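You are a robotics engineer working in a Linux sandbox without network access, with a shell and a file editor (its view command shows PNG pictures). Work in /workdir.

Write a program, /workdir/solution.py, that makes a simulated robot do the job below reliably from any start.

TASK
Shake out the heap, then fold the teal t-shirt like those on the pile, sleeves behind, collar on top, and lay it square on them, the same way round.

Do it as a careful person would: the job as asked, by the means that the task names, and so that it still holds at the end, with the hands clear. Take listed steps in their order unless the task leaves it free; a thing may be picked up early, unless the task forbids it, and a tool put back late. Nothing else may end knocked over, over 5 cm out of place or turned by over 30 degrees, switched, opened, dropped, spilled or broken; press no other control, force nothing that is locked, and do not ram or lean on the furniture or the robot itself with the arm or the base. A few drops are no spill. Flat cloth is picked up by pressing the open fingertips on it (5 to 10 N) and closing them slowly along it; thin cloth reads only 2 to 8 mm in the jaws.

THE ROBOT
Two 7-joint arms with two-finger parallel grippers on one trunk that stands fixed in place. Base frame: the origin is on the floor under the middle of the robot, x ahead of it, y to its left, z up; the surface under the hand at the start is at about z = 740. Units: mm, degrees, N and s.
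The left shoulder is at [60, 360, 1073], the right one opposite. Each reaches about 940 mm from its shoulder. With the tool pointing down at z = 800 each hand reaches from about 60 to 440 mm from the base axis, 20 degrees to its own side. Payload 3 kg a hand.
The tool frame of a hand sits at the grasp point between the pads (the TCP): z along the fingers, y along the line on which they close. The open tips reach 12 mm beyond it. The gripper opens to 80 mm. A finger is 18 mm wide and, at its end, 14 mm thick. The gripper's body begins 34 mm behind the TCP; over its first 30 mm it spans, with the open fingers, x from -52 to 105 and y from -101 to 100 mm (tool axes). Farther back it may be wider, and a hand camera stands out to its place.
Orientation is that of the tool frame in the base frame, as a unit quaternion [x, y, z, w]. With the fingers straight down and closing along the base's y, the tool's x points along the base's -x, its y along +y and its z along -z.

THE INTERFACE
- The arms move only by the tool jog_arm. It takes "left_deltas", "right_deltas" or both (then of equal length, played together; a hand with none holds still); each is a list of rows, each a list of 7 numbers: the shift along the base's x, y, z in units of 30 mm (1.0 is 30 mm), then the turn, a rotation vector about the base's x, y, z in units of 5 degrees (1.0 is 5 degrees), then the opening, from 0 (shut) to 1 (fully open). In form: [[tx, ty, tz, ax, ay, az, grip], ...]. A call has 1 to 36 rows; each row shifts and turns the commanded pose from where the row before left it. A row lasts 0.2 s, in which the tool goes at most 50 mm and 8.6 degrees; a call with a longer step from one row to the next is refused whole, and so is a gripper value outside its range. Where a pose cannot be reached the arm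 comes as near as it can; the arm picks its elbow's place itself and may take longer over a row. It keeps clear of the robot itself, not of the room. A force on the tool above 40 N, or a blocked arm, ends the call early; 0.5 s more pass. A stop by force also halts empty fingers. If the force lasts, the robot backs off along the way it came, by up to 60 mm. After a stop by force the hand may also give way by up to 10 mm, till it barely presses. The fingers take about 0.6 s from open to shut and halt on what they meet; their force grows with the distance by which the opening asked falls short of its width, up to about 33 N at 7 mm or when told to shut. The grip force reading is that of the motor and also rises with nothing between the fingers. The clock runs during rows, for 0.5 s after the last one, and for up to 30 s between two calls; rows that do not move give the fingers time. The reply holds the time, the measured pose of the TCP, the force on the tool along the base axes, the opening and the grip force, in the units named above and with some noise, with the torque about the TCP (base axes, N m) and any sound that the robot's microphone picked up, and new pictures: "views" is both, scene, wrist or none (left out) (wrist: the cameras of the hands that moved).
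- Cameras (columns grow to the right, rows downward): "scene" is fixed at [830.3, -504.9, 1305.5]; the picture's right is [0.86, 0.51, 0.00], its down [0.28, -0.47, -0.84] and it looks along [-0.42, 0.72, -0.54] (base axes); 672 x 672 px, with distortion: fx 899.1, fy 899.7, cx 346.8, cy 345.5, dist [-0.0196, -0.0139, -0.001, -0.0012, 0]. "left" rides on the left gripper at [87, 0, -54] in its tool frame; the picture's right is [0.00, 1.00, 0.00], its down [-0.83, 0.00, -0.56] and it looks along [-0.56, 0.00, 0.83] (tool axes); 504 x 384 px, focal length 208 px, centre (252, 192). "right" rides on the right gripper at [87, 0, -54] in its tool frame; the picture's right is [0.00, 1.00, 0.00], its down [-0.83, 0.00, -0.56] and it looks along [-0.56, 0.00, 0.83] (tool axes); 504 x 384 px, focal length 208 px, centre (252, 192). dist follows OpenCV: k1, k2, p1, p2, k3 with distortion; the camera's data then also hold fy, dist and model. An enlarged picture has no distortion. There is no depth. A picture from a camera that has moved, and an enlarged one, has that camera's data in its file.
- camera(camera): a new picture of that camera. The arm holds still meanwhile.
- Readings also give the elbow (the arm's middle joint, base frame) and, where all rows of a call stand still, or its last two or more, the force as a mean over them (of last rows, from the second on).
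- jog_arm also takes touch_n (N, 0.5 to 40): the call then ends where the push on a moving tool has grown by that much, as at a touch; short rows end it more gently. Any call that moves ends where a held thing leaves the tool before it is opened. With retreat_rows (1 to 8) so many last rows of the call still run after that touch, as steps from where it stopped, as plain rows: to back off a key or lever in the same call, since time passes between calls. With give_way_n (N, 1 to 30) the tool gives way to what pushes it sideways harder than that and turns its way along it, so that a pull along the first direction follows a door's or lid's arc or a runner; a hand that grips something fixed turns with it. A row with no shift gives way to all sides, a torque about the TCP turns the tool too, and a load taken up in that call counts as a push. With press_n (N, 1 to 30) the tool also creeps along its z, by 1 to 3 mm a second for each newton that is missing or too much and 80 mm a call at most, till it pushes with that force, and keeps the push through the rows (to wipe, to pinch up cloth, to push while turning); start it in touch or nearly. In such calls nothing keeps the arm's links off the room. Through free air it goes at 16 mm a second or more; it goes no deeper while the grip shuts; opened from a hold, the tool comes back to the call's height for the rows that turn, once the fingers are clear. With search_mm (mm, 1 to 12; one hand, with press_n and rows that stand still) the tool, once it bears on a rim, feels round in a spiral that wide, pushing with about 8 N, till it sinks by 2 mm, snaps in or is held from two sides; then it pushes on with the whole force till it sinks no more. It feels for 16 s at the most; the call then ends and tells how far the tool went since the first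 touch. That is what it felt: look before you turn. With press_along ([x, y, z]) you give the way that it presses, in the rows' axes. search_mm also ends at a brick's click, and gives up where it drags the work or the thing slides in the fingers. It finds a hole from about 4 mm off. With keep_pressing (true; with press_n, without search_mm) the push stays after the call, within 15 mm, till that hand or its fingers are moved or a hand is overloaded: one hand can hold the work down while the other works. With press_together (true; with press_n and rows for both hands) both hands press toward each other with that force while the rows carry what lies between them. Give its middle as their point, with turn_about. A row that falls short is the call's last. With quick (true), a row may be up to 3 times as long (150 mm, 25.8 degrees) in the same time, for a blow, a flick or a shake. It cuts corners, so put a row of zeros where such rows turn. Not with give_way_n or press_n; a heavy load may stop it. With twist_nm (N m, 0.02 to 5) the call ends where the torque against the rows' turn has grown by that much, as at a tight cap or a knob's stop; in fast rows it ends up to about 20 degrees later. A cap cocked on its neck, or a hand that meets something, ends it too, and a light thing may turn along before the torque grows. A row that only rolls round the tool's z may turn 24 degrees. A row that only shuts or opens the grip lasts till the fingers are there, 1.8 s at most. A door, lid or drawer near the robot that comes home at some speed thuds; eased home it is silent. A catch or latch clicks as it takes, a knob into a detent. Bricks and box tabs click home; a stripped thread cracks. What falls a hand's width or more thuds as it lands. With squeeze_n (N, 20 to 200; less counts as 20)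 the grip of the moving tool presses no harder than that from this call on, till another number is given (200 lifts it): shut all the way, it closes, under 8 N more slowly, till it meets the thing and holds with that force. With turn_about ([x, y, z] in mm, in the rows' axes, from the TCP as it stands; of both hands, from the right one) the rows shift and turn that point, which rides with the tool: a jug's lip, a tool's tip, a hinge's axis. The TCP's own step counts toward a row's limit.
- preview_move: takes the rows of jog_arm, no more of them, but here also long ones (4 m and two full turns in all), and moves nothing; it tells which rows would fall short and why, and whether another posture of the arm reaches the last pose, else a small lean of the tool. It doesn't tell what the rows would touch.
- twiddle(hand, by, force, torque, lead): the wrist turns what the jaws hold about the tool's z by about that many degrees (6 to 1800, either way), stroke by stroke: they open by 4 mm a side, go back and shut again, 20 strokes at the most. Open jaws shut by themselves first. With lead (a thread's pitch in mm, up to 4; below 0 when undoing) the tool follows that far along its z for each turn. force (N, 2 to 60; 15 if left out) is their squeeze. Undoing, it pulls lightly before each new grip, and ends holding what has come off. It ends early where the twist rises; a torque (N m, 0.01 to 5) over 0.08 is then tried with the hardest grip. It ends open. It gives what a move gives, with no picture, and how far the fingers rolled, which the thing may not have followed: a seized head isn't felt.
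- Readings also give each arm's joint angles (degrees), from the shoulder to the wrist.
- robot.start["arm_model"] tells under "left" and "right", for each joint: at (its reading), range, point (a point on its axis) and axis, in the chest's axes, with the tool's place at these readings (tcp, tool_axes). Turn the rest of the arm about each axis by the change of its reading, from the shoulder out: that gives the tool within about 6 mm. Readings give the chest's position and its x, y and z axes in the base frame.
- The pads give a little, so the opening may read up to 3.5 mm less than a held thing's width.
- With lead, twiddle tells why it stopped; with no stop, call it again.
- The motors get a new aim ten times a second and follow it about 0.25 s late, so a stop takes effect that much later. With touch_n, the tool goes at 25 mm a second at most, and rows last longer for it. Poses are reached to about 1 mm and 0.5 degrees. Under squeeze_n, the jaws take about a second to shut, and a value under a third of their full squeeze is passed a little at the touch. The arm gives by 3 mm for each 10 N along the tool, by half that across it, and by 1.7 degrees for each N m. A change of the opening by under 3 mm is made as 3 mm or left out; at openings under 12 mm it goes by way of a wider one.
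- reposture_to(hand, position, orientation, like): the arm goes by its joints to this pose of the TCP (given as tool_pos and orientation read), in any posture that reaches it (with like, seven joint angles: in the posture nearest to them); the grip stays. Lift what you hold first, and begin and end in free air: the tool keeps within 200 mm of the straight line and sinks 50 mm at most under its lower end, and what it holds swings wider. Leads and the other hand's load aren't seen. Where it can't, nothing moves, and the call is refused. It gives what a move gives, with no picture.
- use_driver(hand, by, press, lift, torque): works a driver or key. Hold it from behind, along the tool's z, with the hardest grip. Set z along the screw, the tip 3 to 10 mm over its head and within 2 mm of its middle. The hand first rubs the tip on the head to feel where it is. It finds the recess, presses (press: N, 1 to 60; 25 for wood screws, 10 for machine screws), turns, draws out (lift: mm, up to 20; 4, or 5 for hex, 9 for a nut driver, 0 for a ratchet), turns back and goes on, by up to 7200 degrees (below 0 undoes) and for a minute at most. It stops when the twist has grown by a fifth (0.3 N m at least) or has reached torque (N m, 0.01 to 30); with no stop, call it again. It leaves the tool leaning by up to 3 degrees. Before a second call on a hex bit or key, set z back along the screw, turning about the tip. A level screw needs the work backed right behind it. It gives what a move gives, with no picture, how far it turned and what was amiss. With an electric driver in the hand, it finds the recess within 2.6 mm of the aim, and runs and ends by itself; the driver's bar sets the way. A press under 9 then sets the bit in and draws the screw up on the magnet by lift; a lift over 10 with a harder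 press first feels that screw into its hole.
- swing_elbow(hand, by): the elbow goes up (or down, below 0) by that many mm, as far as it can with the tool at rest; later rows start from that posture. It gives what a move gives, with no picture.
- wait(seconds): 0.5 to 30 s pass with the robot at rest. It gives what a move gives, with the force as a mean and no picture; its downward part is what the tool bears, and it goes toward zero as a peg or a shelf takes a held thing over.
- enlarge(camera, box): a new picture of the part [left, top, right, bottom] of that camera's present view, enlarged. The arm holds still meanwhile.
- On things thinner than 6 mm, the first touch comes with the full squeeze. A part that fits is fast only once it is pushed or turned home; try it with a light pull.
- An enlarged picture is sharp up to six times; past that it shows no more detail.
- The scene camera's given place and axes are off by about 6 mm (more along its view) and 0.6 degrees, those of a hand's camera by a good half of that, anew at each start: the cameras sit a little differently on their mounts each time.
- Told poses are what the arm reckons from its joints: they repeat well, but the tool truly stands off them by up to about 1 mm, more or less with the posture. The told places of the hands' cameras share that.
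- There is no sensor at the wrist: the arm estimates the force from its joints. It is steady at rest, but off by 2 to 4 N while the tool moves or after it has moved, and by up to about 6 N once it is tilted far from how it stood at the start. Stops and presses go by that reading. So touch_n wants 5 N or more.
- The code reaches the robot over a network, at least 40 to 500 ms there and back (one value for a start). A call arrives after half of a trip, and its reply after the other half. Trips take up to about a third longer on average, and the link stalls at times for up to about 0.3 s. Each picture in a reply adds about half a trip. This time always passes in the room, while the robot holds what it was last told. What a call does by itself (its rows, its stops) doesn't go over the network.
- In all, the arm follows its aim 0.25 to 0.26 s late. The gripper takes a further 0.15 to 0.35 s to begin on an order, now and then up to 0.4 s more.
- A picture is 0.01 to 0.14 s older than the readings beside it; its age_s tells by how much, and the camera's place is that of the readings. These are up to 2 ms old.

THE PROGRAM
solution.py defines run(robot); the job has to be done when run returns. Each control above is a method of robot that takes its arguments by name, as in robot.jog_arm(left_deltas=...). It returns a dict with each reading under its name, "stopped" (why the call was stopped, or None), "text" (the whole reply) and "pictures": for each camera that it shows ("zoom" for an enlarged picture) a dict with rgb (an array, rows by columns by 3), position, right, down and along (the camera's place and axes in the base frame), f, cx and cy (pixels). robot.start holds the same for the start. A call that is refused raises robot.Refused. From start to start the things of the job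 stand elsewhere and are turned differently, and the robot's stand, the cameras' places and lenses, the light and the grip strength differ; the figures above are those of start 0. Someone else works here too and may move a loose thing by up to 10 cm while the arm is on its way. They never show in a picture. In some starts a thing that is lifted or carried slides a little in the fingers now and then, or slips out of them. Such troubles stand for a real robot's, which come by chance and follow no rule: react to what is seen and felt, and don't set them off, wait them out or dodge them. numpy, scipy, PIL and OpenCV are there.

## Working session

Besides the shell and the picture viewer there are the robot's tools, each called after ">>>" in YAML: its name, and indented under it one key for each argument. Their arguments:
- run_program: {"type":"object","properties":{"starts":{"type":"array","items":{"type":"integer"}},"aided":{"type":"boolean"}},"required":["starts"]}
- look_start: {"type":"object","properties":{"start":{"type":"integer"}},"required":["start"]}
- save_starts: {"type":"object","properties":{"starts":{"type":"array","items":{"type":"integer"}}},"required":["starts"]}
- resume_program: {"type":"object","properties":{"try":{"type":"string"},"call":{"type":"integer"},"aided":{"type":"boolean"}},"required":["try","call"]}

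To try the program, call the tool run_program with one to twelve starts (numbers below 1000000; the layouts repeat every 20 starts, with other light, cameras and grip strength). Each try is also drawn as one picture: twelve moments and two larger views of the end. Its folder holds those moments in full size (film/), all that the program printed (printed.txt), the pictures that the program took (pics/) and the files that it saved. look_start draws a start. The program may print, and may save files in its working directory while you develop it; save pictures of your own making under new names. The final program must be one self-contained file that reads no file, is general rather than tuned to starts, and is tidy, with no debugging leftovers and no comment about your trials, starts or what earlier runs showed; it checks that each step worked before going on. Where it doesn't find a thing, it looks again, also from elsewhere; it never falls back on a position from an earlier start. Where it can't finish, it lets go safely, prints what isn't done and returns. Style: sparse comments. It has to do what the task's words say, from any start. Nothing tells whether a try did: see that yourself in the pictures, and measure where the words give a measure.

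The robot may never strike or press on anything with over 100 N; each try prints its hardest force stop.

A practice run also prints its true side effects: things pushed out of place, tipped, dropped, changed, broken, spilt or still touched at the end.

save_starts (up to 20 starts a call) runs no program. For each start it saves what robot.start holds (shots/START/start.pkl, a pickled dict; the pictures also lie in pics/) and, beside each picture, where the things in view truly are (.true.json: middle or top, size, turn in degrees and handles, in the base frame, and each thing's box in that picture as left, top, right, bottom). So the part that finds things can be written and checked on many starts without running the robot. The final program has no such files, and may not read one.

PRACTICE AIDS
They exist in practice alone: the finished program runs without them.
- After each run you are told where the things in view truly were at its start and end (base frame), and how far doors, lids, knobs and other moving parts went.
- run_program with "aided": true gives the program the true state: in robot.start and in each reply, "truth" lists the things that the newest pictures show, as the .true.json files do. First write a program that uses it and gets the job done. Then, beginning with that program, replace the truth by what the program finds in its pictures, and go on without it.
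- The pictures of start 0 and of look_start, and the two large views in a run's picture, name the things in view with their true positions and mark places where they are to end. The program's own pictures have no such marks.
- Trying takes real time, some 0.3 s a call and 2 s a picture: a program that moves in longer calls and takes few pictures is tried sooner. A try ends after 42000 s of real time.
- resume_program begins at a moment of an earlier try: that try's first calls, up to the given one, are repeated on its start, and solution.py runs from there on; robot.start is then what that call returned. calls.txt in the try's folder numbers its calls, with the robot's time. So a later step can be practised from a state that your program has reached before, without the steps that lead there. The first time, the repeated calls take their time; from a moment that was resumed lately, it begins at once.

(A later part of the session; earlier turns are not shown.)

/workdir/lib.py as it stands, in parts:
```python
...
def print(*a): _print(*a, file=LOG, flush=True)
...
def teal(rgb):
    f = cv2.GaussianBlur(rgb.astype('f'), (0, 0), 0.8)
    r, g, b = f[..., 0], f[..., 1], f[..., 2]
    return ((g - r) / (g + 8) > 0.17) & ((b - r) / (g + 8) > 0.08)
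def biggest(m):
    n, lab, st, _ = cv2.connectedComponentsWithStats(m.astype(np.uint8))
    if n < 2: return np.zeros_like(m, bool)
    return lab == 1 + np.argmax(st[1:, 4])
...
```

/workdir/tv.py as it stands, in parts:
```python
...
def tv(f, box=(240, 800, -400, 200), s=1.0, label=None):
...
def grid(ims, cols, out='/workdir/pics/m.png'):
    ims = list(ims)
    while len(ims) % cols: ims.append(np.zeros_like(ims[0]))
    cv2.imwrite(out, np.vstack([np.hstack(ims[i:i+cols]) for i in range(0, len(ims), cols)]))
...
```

View /workdir/pics/a.png

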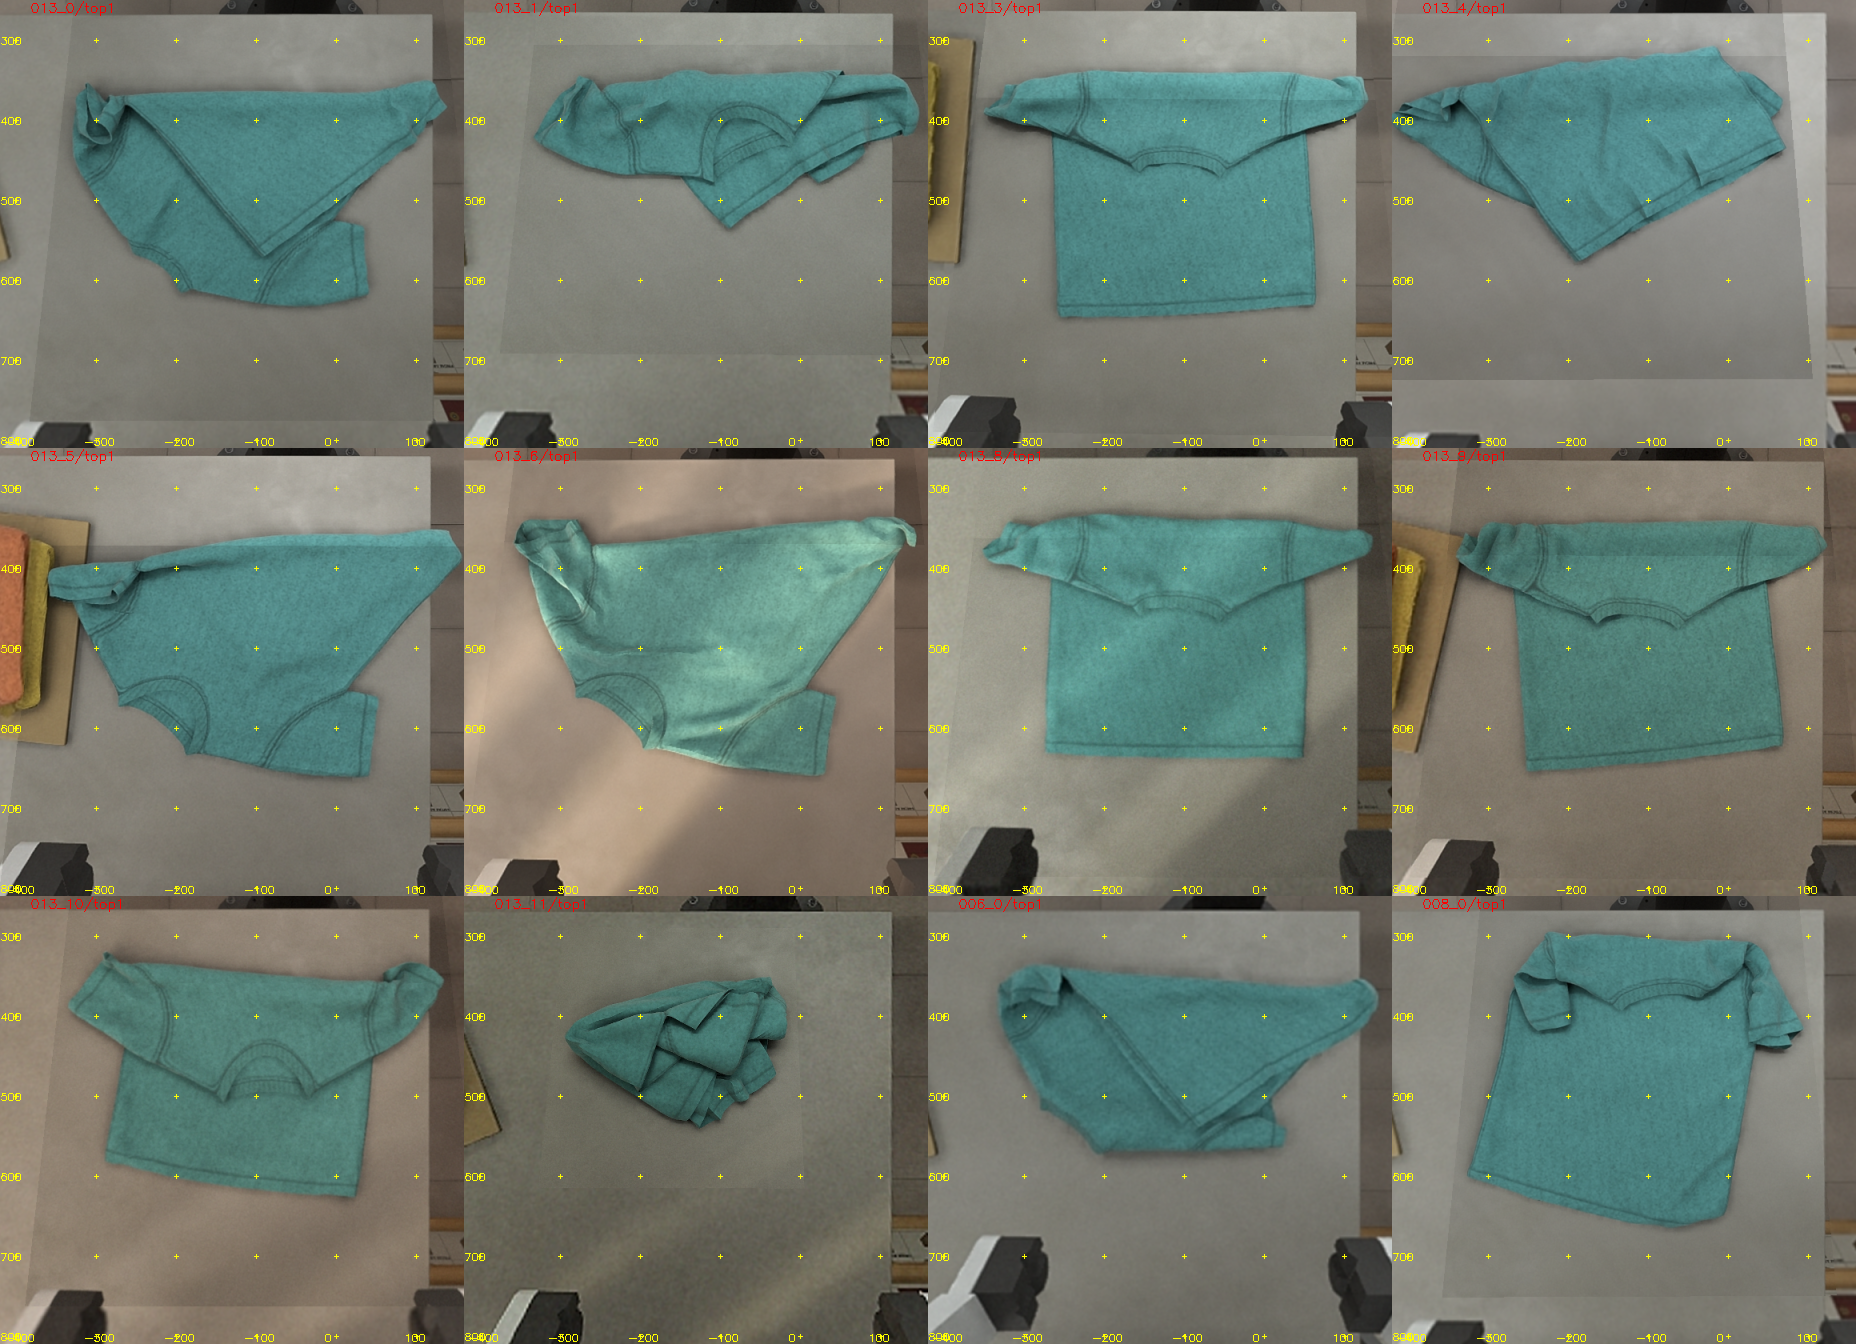

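View /workdir/pics/m.png

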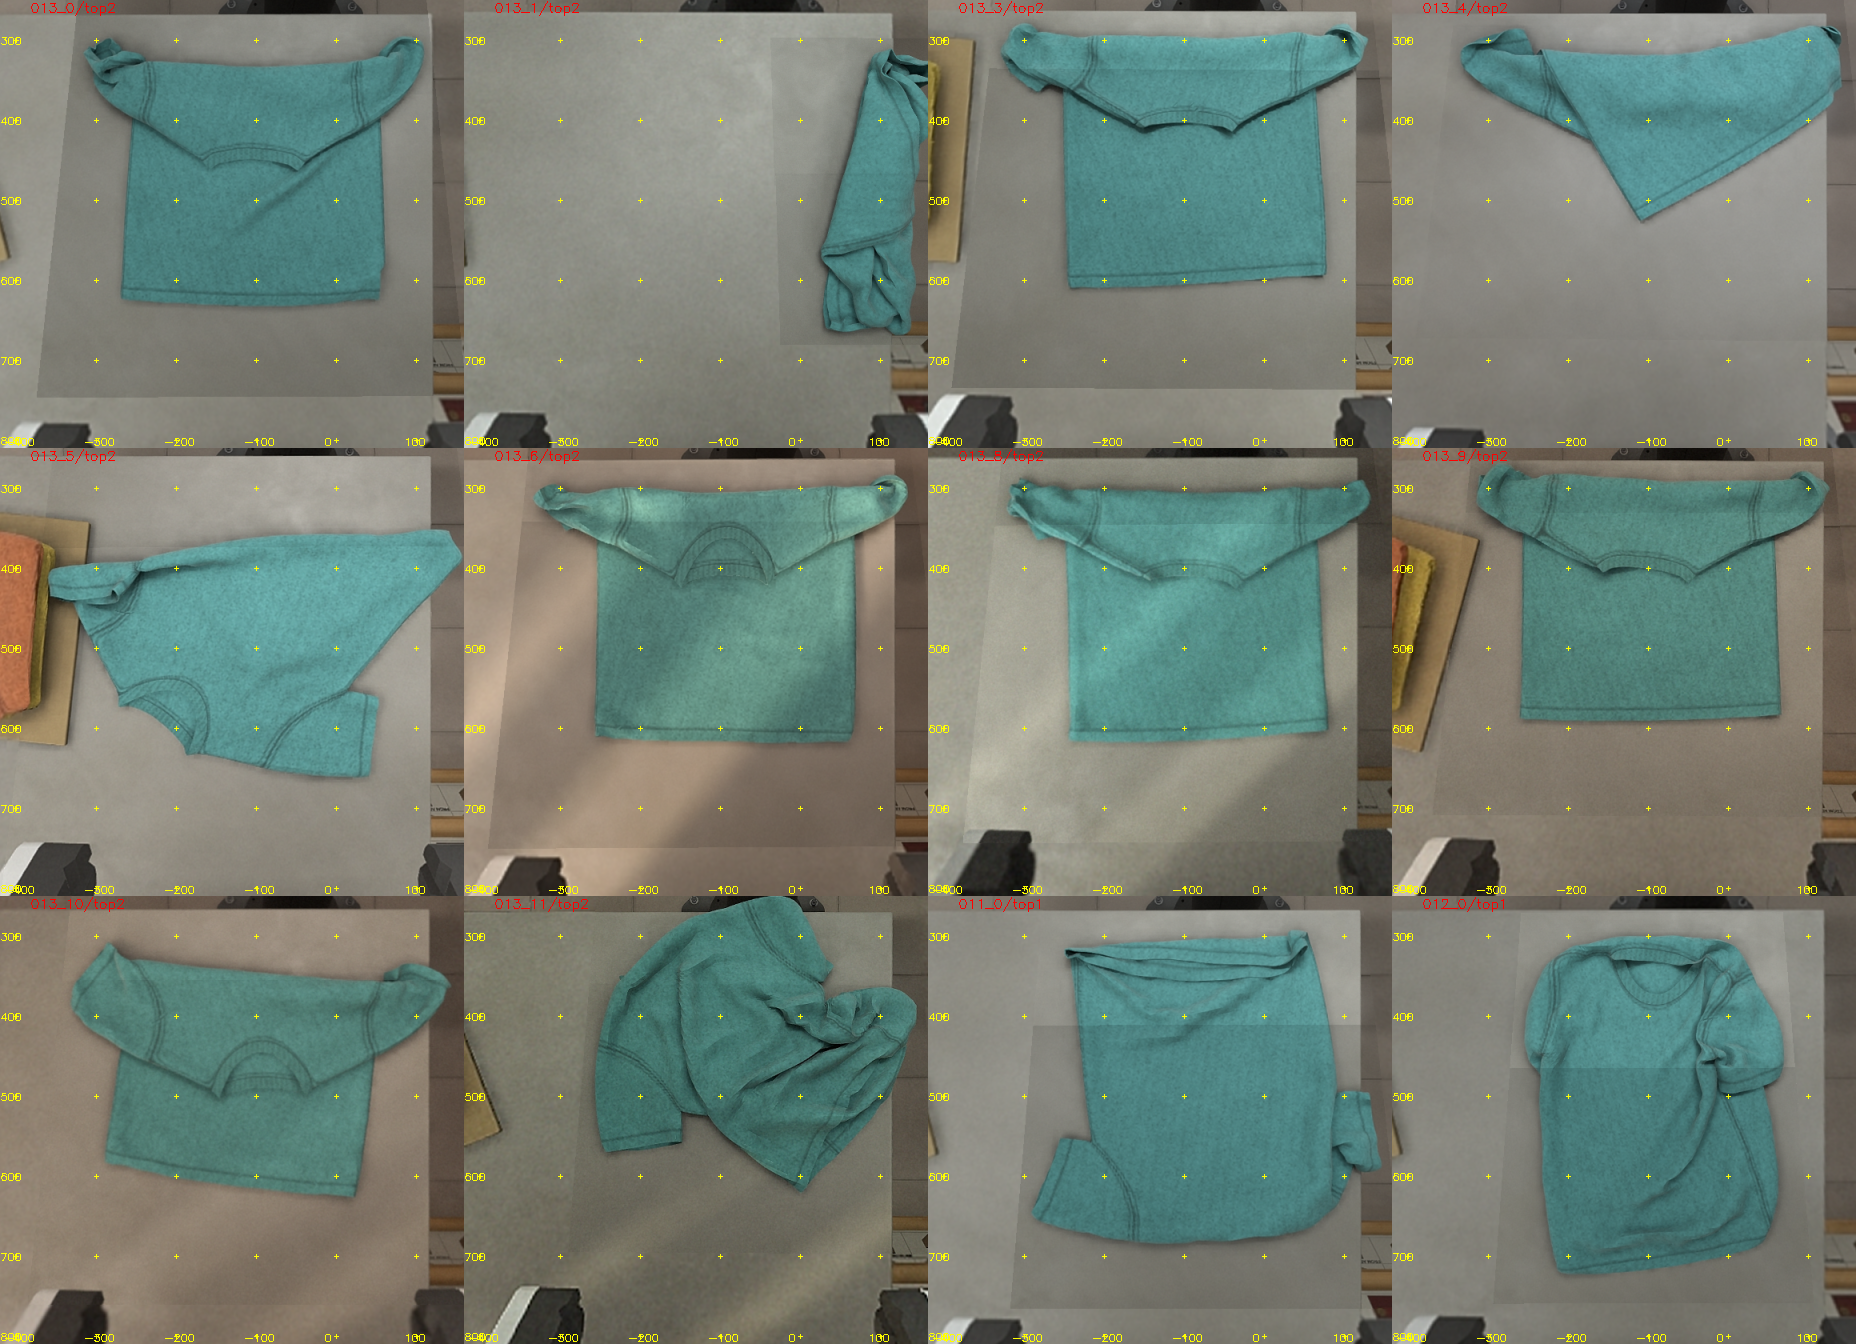

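```bash
cd /workdir && cat > fit.py <<'E'
import numpy as np, cv2
from scipy.optimize import minimize
X0, X1, Y0, Y1 = 200, 1000, -800, 250
def V(*a): return np.array(a, float)
def along(deg): return V(np.cos(np.radians(deg)), np.sin(np.radians(deg)))
def perp(v): return V(-v[1], v[0])
def heading(v): return np.degrees(np.arctan2(v[1], v[0]))
def points(m): return np.argwhere(m) + V(X0, Y0)

# Half outline of a flat t-shirt: across from the middle, up from the hem.
HEM, ARMPIT, CUFF_LOW, CUFF_TOP, SHOULDER, COLLAR = V(159, 0), V(163, 256), V(195, 239), V(246, 324), V(138, 396), V(53, 440)
CELL = 5.0
def pattern():
    half = [HEM, ARMPIT, SHOULDER, (62, 428), COLLAR, (0, 427)]
    body = np.array(half + [V(-u, v) for u, v in half[::-1]])
    sleeve = np.array([ARMPIT, CUFF_LOW, CUFF_TOP, SHOULDER])
    layers = np.zeros((3, 600, 700), np.uint8)
    def fill(k, P): cv2.fillPoly(layers[k], [np.int32(P + (350, 80))], 1)
    fill(0, body); fill(1, body)
    for s in (1, -1):
        fill(1, sleeve * (s, 1))
        cv2.circle(layers[2], (350 + s * 185, 80 + 310), 95, 1, -1)
    return cv2.resize(layers.transpose(1, 2, 0).astype('f'), None, fx=1 / CELL, fy=1 / CELL, interpolation=cv2.INTER_AREA)
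PATTERN = pattern()

class Shape:
    """The pattern with at most one straight fold, placed on the table."""
    def __init__(s, x, y, turn, phi=90., d=-500.):
        s.params = V(x, y, turn, phi, d)
        s.up = along(turn); s.side = -perp(s.up)
        s.origin = V(x, y) - 220 * s.up
        s.m, s.d = along(phi), d + 220 * along(phi)[1]
    def flat(s, q): return s.origin + np.multiply.outer(q[..., 0], s.side) + np.multiply.outer(q[..., 1], s.up)
    def depth(s, q): return q @ s.m - s.d
    def place(s, q):
        q = np.asarray(q, float)
        return s.flat(q - 2 * np.multiply.outer(np.minimum(s.depth(q), 0), s.m))
    def draw(s, corner, n):
        A = np.array([s.side, s.up]); b = A @ (corner - s.origin)
        A = A[:, ::-1] * CELL
        F = np.eye(2) - 2 * np.outer(s.m, s.m)
        out = []
        for M, t in ((A, b), (F @ A, F @ b + 2 * s.d * s.m)):
            W = np.c_[M, t + (348, 78)] / CELL
            out.append(cv2.warpAffine(PATTERN, W, (n, n), flags=cv2.INTER_LINEAR | cv2.WARP_INVERSE_MAP))
        g = s.m @ A / CELL; k = np.arange(n, dtype='f')
        keep = np.clip(np.float32(g[0]) * k + np.float32(g[1]) * k[:, None] + np.float32((s.m @ b - s.d) / CELL + .5), 0, 1)
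        return np.maximum(*out) * keep[..., None]

def fit_shirt(mask):
    P = points(mask); c = P.mean(0); n = 128
    corner = c - CELL * n / 2
    W = np.float32([[CELL, 0, corner[1] - Y0], [0, CELL, corner[0] - X0]])
    seen = cv2.warpAffine(cv2.blur(mask.astype('f'), (5, 5)), W, (n, n), flags=cv2.INTER_LINEAR | cv2.WARP_INVERSE_MAP)
    area = len(P) / CELL ** 2
    def misfit(p):
        L = Shape(*p).draw(corner, n); body, whole, soft = L[..., 0], L[..., 1], L[..., 2]
        e = np.abs(seen - whole) * (1 - .7 * soft * (1 - body))
        return float(e.sum() + area - seen.sum()) / area
    def refine(p, steps):
        r = minimize(misfit, p, method='Nelder-Mead', options=dict(initial_simplex=np.vstack([p, p + np.diag(steps)]), xatol=.5, fatol=3e-4, maxfev=350))
        s = Shape(*r.x); s.misfit = r.fun
        return s
    turns = sorted(range(0, 360, 10), key=lambda a: misfit((*c, a)))[:4]
    flat = min((refine(V(*c, a), (10, 10, 5)) for a in turns), key=lambda s: s.misfit)
    hull = cv2.approxPolyDP(cv2.convexHull(P.astype('f')), 14, True)[:, 0].astype(float)
    edges = sorted(zip(hull, np.roll(hull, -1, 0)), key=lambda e: -np.linalg.norm(e[1] - e[0]))[:4]
    cells = np.moveaxis(np.mgrid[:n, :n], 0, -1) * CELL - CELL * n / 2
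    seeds = []
    for phi in range(0, 360, 10):
        for d in range(-200, 21, 20):
            whole = Shape(0, 0, 0, phi, d).draw(cells[0, 0], n)[..., 1]
            if not .8 < whole.sum() / area < 1.3: continue
            mid = np.tensordot(whole, cells, 2) / whole.sum()
            for a, b in edges:
                inward = perp(b - a) * np.sign(perp(b - a) @ (c - a))
                turn = heading(inward) - phi + 90
                p = (*(c - mid[0] * along(turn) - mid[1] * perp(along(turn))), turn, phi, d)
                seeds.append((misfit(p), p))
    best = sorted((refine(V(*p), (10, 10, 5, 5, 10)) for _, p in sorted(seeds)[:6]), key=lambda s: s.misfit)
    return flat, best
E
cat > tfit.py <<'E'
import sys, time, glob
from lib import teal, biggest
from fit import *
from tv import tv, grid
def silhouette(rgb):
    m = biggest(teal(rgb)).astype(np.uint8)
    c = max(cv2.findContours(m, cv2.RETR_EXTERNAL, cv2.CHAIN_APPROX_NONE)[0], key=cv2.contourArea)
    return cv2.fillPoly(m, [c], 1) > 0
def outline():
    half = [HEM, ARMPIT, CUFF_LOW, CUFF_TOP, SHOULDER, V(62, 428), COLLAR, V(0, 427)]
    P = np.array(half + [V(-u, v) for u, v in half[::-1]])
    return np.vstack([np.linspace(a, b, 30) for a, b in zip(P, np.roll(P, -1, 0))])
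def paint(im, s, col):
    Q = s.place(outline()) - (X0, Y0)
    cv2.polylines(im, [np.int32(Q[:, ::-1])], True, col, 2)
ims = []
for f in sys.argv[1:]:
    im = cv2.imread(f); m = silhouette(im[..., ::-1])
    t = time.time(); flat, best = fit_shirt(m)
    s = best[0] if best and best[0].misfit < flat.misfit - .01 else flat
    print(f, '%.1fs area %d flat %.3f' % (time.time() - t, m.sum() / 1000, flat.misfit), ['%.3f %d %d' % (b.misfit, *b.params[3:]) for b in best[:6]])
    paint(im, s, (0, 0, 255) if s is flat else (255, 0, 255))
    ims.append(tv(im, (250, 810, -420, 160), .55, f[5:].replace('_start', '_')[:-4] + ' %.3f' % s.misfit))
grid(ims, 6)
E
python3 tfit.py runs/013_start{0,1,3,4,5,6,8,9,10,11}/top1.png runs/0{06,08}_start0/top1.png runs/013_start{0,1,3,4,6,8,9,11}/top2.png runs/0{11,12}_start0/top1.png runs/013_start{0,3,4,6,8,9}/top3.png runs/013_start0/top0.png runs/007_start0/top1.png
```

```text
runs/013_start0/top1.png 1.5s area 89 flat 0.537 ['0.053 127 -43', '0.053 127 -43', '0.053 127 -43', '0.053 127 -43', '0.055 128 -43', '0.098 276 -37']
runs/013_start1/top1.png 1.2s area 57 flat 1.389 ['0.309 0 0', '0.322 179 0', '0.368 0 0', '0.371 0 0', '0.386 180 0', '0.439 179 0']
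runs/013_start3/top1.png 1.8s area 104 flat 0.355 ['0.023 267 -81', '0.023 267 -81', '0.023 267 -81', '0.023 267 -81', '0.024 267 -81', '0.109 90 -110']
runs/013_start4/top1.png 1.2s area 76 flat 0.797 ['0.091 105 -1', '0.091 105 -1', '0.091 105 -2', '0.091 254 1', '0.091 254 1', '0.095 254 2']
runs/013_start5/top1.png 1.6s area 101 flat 0.421 ['0.044 132 -59', '0.044 133 -59', '0.044 133 -59', '0.044 133 -59', '0.055 130 -57', '0.064 123 -61']
runs/013_start6/top1.png 1.7s area 103 flat 0.392 ['0.054 131 -64', '0.054 131 -63', '0.054 132 -63', '0.054 132 -63', '0.054 131 -65', '0.058 128 -71']
runs/013_start8/top1.png 1.7s area 103 flat 0.363 ['0.026 270 -77', '0.026 270 -77', '0.026 269 -78', '0.026 269 -78', '0.105 90 -108', '0.105 90 -108']
runs/013_start9/top1.png 1.7s area 102 flat 0.370 ['0.023 265 -77', '0.024 265 -77', '0.024 265 -77', '0.024 265 -77', '0.024 265 -77', '0.118 90 -104']
runs/013_start10/top1.png 1.6s area 94 flat 0.472 ['0.057 273 -46', '0.057 273 -46', '0.057 273 -45', '0.057 273 -46', '0.128 124 -56', '0.129 124 -54']
runs/013_start11/top1.png 0.4s area 34 flat 3.029 []
runs/006_start0/top1.png 1.2s area 78 flat 0.752 ['0.095 148 -14', '0.095 211 15', '0.102 140 -17', '0.102 219 19', '0.102 220 21', '0.103 138 -21']
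runs/008_start0/top1.png 1.8s area 111 flat 0.251 ['0.068 281 -127', '0.068 281 -126', '0.068 281 -128', '0.100 267 -98', '0.108 91 -141', '0.115 103 -147']
runs/013_start0/top2.png 1.6s area 103 flat 0.363 ['0.070 270 -82', '0.070 270 -82', '0.070 270 -82', '0.070 270 -84', '0.150 91 -109', '0.151 91 -113']
runs/013_start1/top2.png 0.4s area 33 flat 3.054 []
runs/013_start3/top2.png 1.7s area 107 flat 0.334 ['0.029 267 -89', '0.029 267 -89', '0.029 267 -89', '0.029 267 -89', '0.030 267 -89', '0.126 90 -119']
runs/013_start4/top2.png 1.0s area 61 flat 1.251 ['0.351 180 0', '0.383 0 0', '0.440 0 0', '0.442 0 0', '0.468 180 0', '0.495 179 0']
runs/013_start6/top2.png 1.8s area 107 flat 0.333 ['0.031 271 -93', '0.031 271 -93', '0.031 271 -93', '0.031 271 -94', '0.031 271 -93', '0.125 89 -125']
runs/013_start8/top2.png 1.8s area 105 flat 0.347 ['0.037 267 -92', '0.037 267 -92', '0.037 267 -92', '0.037 268 -91', '0.038 268 -91', '0.134 90 -118']
runs/013_start9/top2.png 1.8s area 102 flat 0.365 ['0.035 268 -81', '0.035 268 -81', '0.035 268 -81', '0.035 267 -81', '0.035 268 -81', '0.127 90 -112']
runs/013_start11/top2.png 1.6s area 96 flat 0.449 ['0.159 94 -84', '0.159 94 -84', '0.159 94 -84', '0.159 94 -84', '0.159 95 -82', '0.159 94 -85']
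runs/011_start0/top1.png 1.5s area 126 flat 0.153 ['0.062 269 -156', '0.062 268 -156', '0.064 82 -173', '0.064 82 -173', '0.064 82 -173', '0.064 82 -172']
runs/012_start0/top1.png 1.7s area 116 flat 0.182 ['0.086 -2 -120', '0.086 357 -120', '0.086 -1 -121', '0.098 179 -125', '0.106 77 -86', '0.106 77 -88']
runs/013_start0/top3.png 1.4s area 141 flat 0.037 ['0.030 6 -177', '0.030 6 -177', '0.031 173 -181', '0.031 173 -181', '0.031 3 -183', '0.033 174 -194']
runs/013_start3/top3.png 1.4s area 140 flat 0.034 ['0.026 170 -179', '0.027 8 -181', '0.027 8 -181', '0.027 8 -181', '0.029 174 -187', '0.034 253 -226']
runs/013_start4/top3.png 1.4s area 142 flat 0.049 ['0.040 4 -178', '0.041 4 -178', '0.041 0 -188', '0.042 172 -179', '0.042 172 -179', '0.042 172 -179']
runs/013_start6/top3.png 1.4s area 143 flat 0.029 ['0.023 173 -184', '0.023 6 -183', '0.023 5 -185', '0.024 174 -185', '0.024 174 -189', '0.029 87 -229']
runs/013_start8/top3.png 1.4s area 142 flat 0.031 ['0.027 170 -188', '0.027 170 -189', '0.027 171 -188', '0.029 14 -200', '0.029 14 -199', '0.030 294 -216']
runs/013_start9/top3.png 1.6s area 127 flat 0.133 ['0.032 91 -176', '0.032 91 -176', '0.032 91 -176', '0.032 91 -176', '0.033 91 -176', '0.033 91 -176']
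runs/013_start0/top0.png 0.4s area 30 flat 3.549 []
runs/007_start0/top1.png 1.7s area 105 flat 0.332 ['0.113 261 -104', '0.113 260 -106', '0.113 261 -106', '0.120 293 -99', '0.120 293 -100', '0.133 88 -130']
```

View /workdir/pics/m.png

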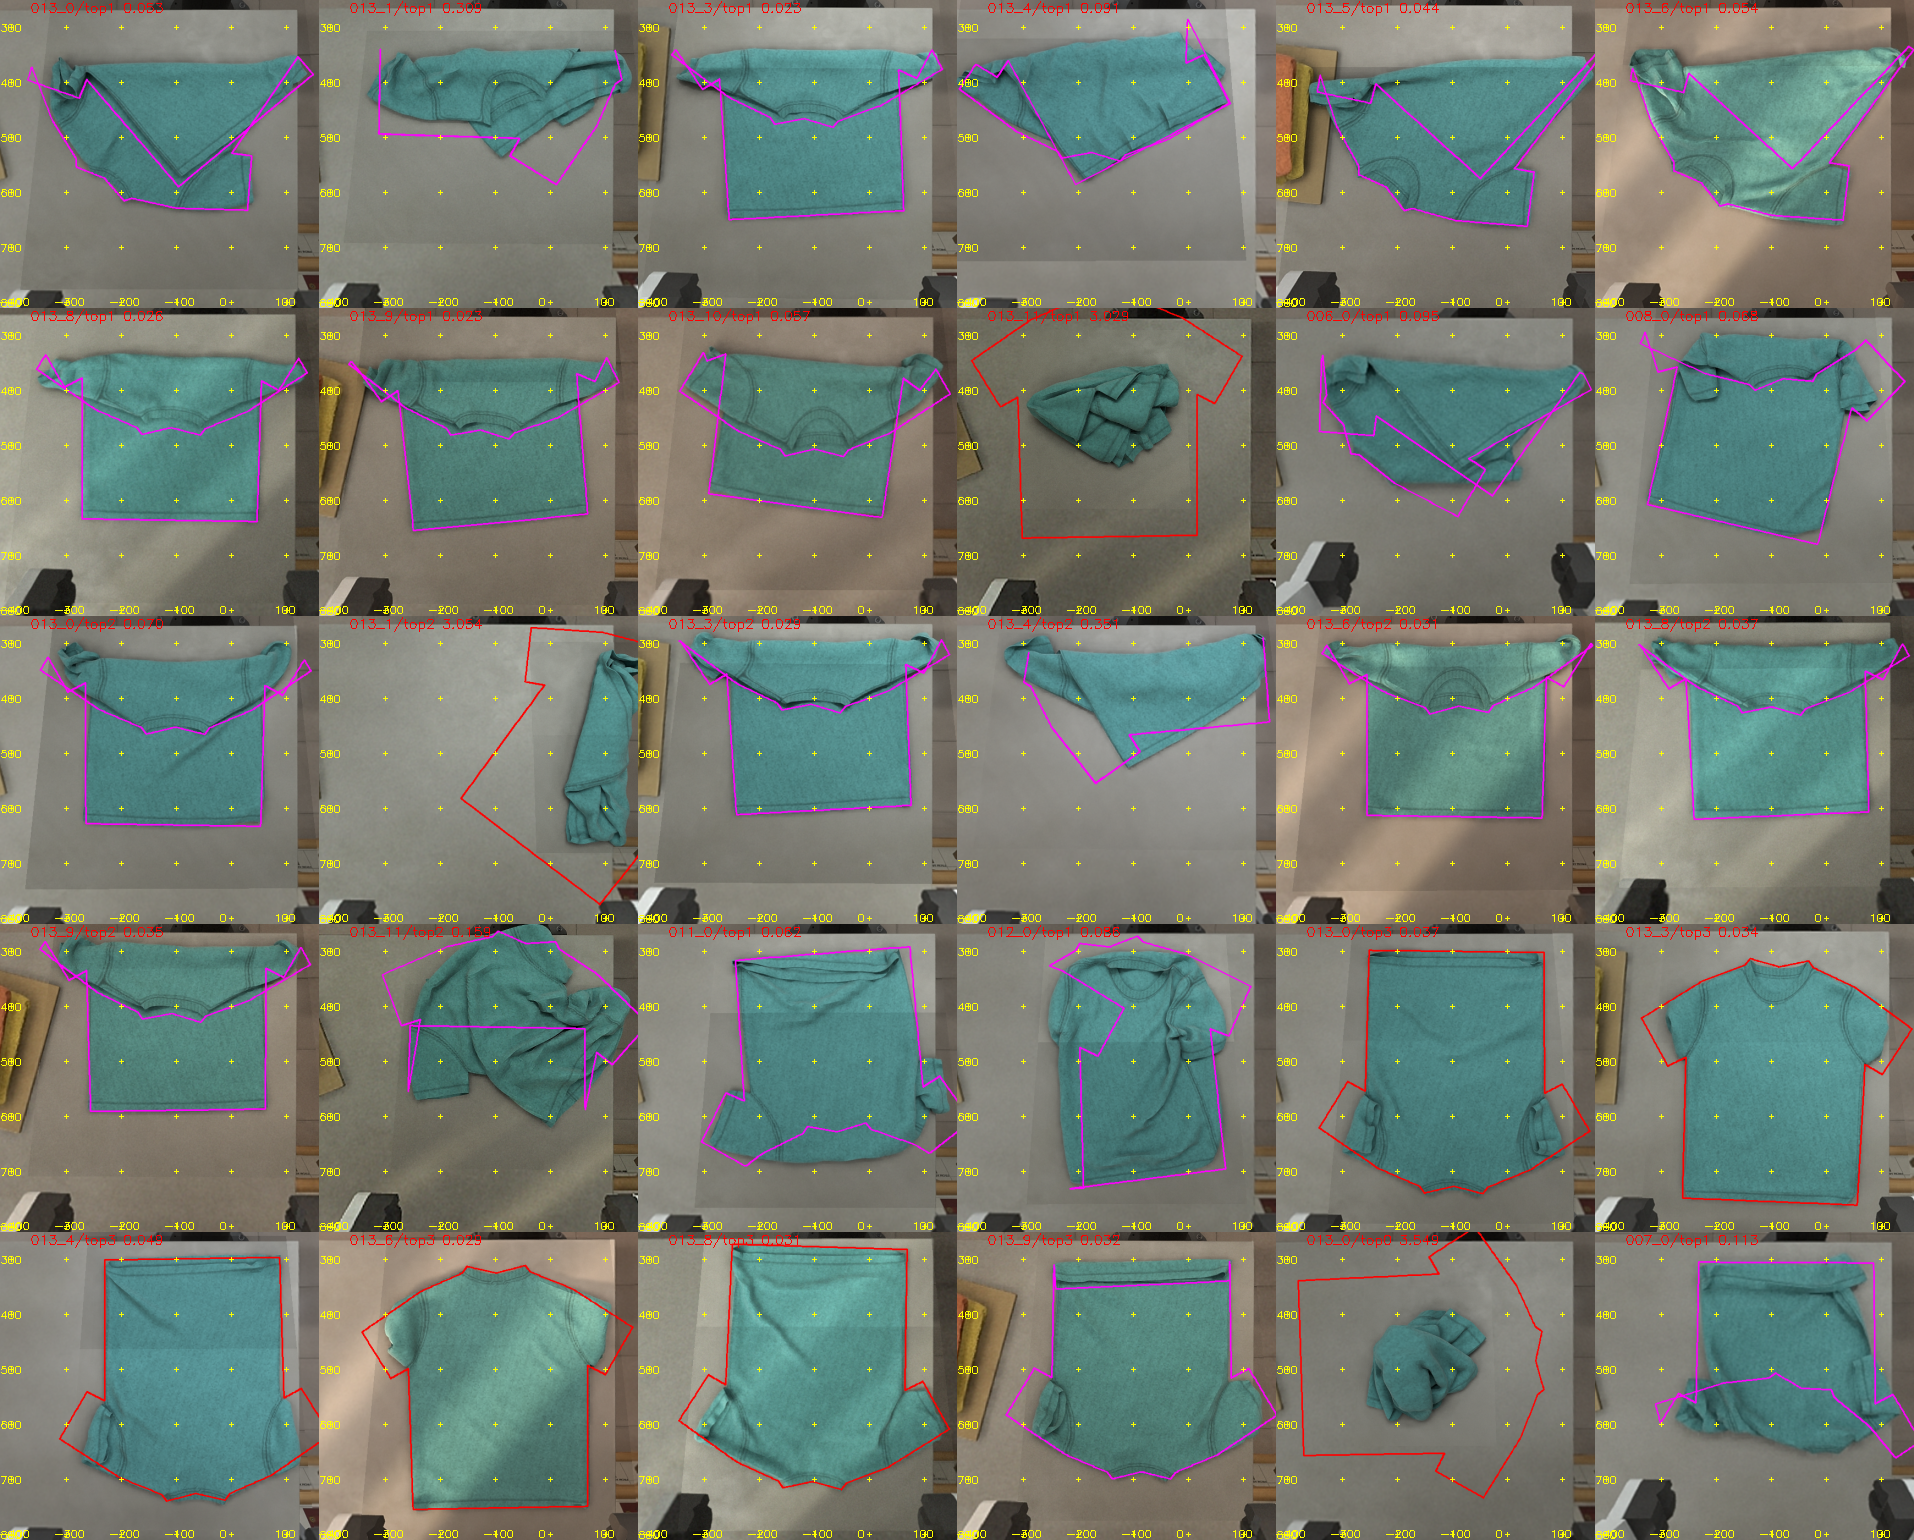

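```bash
cd /workdir && cat > tcol.py <<'E'
import sys, pickle, os
from lib import teal, biggest
from fit import *
from tv import grid
def silhouette(rgb):
    m = biggest(teal(rgb)).astype(np.uint8)
    c = max(cv2.findContours(m, cv2.RETR_EXTERNAL, cv2.CHAIN_APPROX_NONE)[0], key=cv2.contourArea)
    return cv2.fillPoly(m, [c], 1) > 0
files = [f'runs/013_start{k}/top1.png' for k in (0,3,5,6,8,9,10)] + [f'runs/013_start{k}/top2.png' for k in (0,3,6,8,9,10)] + [f'runs/013_start{k}/top3.png' for k in (0,3,4,6,8,9)] + ['runs/008_start0/top1.png']
out = []; ims = []
for f in files:
    im = cv2.imread(f); flat, best = fit_shirt(silhouette(im[..., ::-1]))
    s = best[0] if best and best[0].misfit < flat.misfit - .015 else flat
    o = s.place(V(0, 430)); up = s.place(V(0, 431)) - o; side = -perp(up)
    v, u = np.mgrid[40:-120:-1, -110:111]
    Q = o + u[..., None] * side + v[..., None] * up - (X0, Y0)
    p = cv2.remap(im, Q[..., 1].astype('f'), Q[..., 0].astype('f'), cv2.INTER_LINEAR)
    out.append((f, p))
    p = cv2.resize(p, None, fx=1.7, fy=1.7, interpolation=cv2.INTER_CUBIC)
    cv2.putText(p, f[5:-4], (4, 14), 0, .5, (0, 0, 255), 1)
    ims.append(p)
pickle.dump(out, open('collars.pkl', 'wb'))
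grid(ims, 5)
E
python3 tcol.py
```

```text
(no output)
```

View /workdir/pics/m.png

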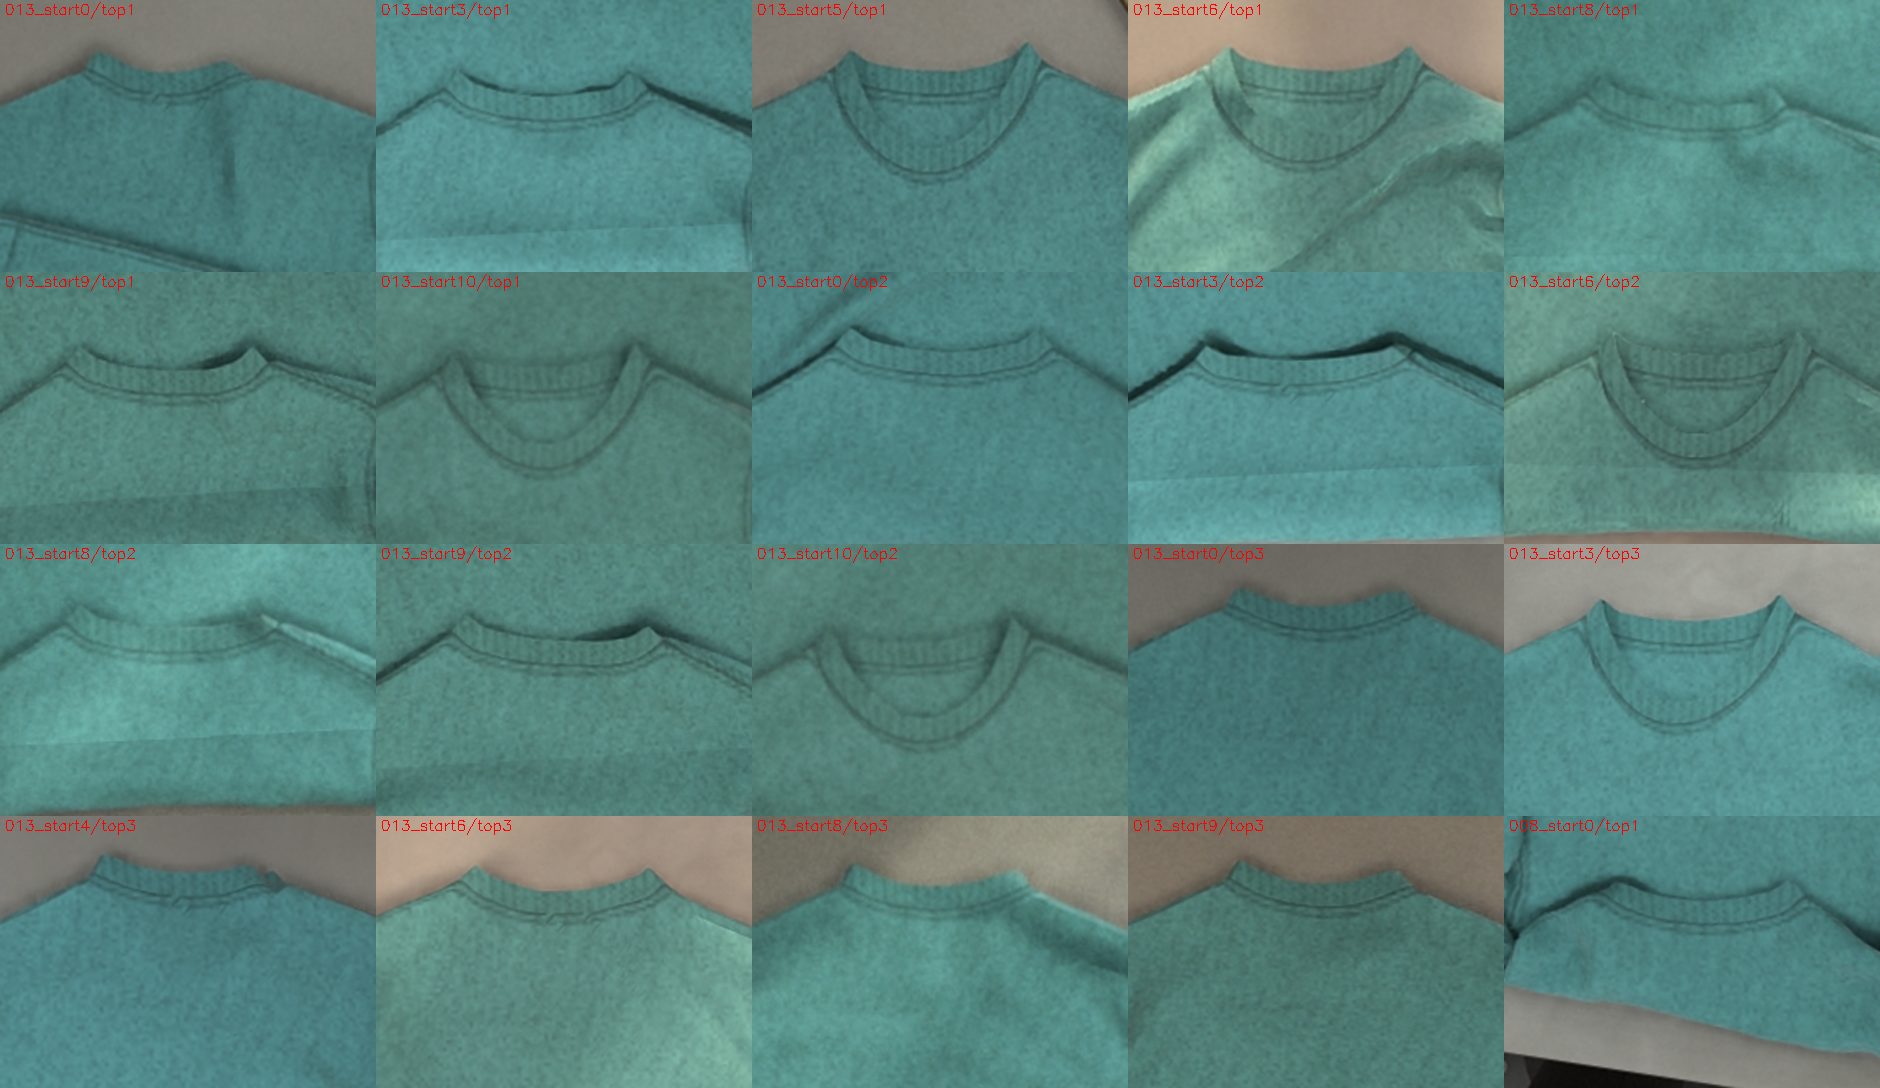

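```bash
cd /workdir && cat > tcol2.py <<'E'
import pickle, numpy as np, cv2, time
from fit import *
def neckline(patch):
    g = np.log(patch.astype('f').sum(2) + 10)
    dark = np.clip(cv2.GaussianBlur(g, (0, 0), 4) - cv2.GaussianBlur(g, (0, 0), 1.2), -.04, .04)
    t = np.linspace(-.92, .92, 100); best = 0; arg = None
    for turn in (-12, -6, 0, 6, 12):
        for width in (50, 55, 60):
            for depth in (48, 54, 60):
                q = np.outer(width * t, -perp(along(90 + turn))) + np.outer(depth * np.abs(t) ** 2.3 - 65, along(90 + turn))
                r, c = np.int32(np.round(40 - q[:, 1])), np.int32(np.round(110 + q[:, 0]))
                parts = [np.mean([dark[i - 24:i + 25, j - 24:j + 25] for i, j in zip(r[k:k + 20], c[k:k + 20])], 0) for k in range(0, 100, 20)]
                s = np.min(parts, 0).max()
                if s > best: best, arg = s, (turn, width, depth)
    noise = 1.48 * np.median(np.abs(dark[60:]))
    return best, noise, arg
if __name__ == '__main__':
  for f, p in pickle.load(open('collars.pkl', 'rb')):
    t = time.time(); b, n, a = neckline(p); print(f, '%.4f %.4f %.2f' % (b, n, b / n), a, '%.2f' % (time.time() - t))
E
python3 tcol2.py
```

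```text
runs/013_start0/top1.png 0.0034 0.0205 0.17 (12, 60, 48) 0.02
runs/013_start3/top1.png 0.0031 0.0198 0.16 (0, 50, 60) 0.01
runs/013_start5/top1.png 0.0382 0.0200 1.91 (-12, 60, 48) 0.02
runs/013_start6/top1.png 0.0377 0.0273 1.38 (-12, 60, 48) 0.02
runs/013_start8/top1.png 0.0108 0.0193 0.56 (6, 60, 48) 0.02
runs/013_start9/top1.png 0.0035 0.0219 0.16 (0, 50, 48) 0.03
runs/013_start10/top1.png 0.0388 0.0216 1.80 (6, 60, 48) 0.02
runs/013_start0/top2.png 0.0053 0.0160 0.33 (-6, 60, 48) 0.02
runs/013_start3/top2.png 0.0061 0.0189 0.32 (12, 50, 48) 0.02
runs/013_start6/top2.png 0.0386 0.0252 1.54 (-6, 60, 48) 0.02
runs/013_start8/top2.png 0.0058 0.0212 0.28 (6, 55, 48) 0.02
runs/013_start9/top2.png 0.0062 0.0207 0.30 (-12, 50, 60) 0.02
runs/013_start10/top2.png 0.0358 0.0210 1.70 (6, 60, 48) 0.02
runs/013_start0/top3.png 0.0055 0.0165 0.34 (-12, 55, 54) 0.02
runs/013_start3/top3.png 0.0384 0.0171 2.25 (-12, 60, 54) 0.02
runs/013_start4/top3.png 0.0056 0.0157 0.36 (0, 50, 54) 0.01
runs/013_start6/top3.png 0.0054 0.0166 0.33 (-12, 60, 60) 0.02
runs/013_start8/top3.png 0.0083 0.0185 0.45 (-6, 50, 60) 0.02
runs/013_start9/top3.png 0.0068 0.0174 0.39 (0, 55, 54) 0.02
runs/008_start0/top1.png 0.0096 0.0192 0.50 (-12, 50, 54) 0.01
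```

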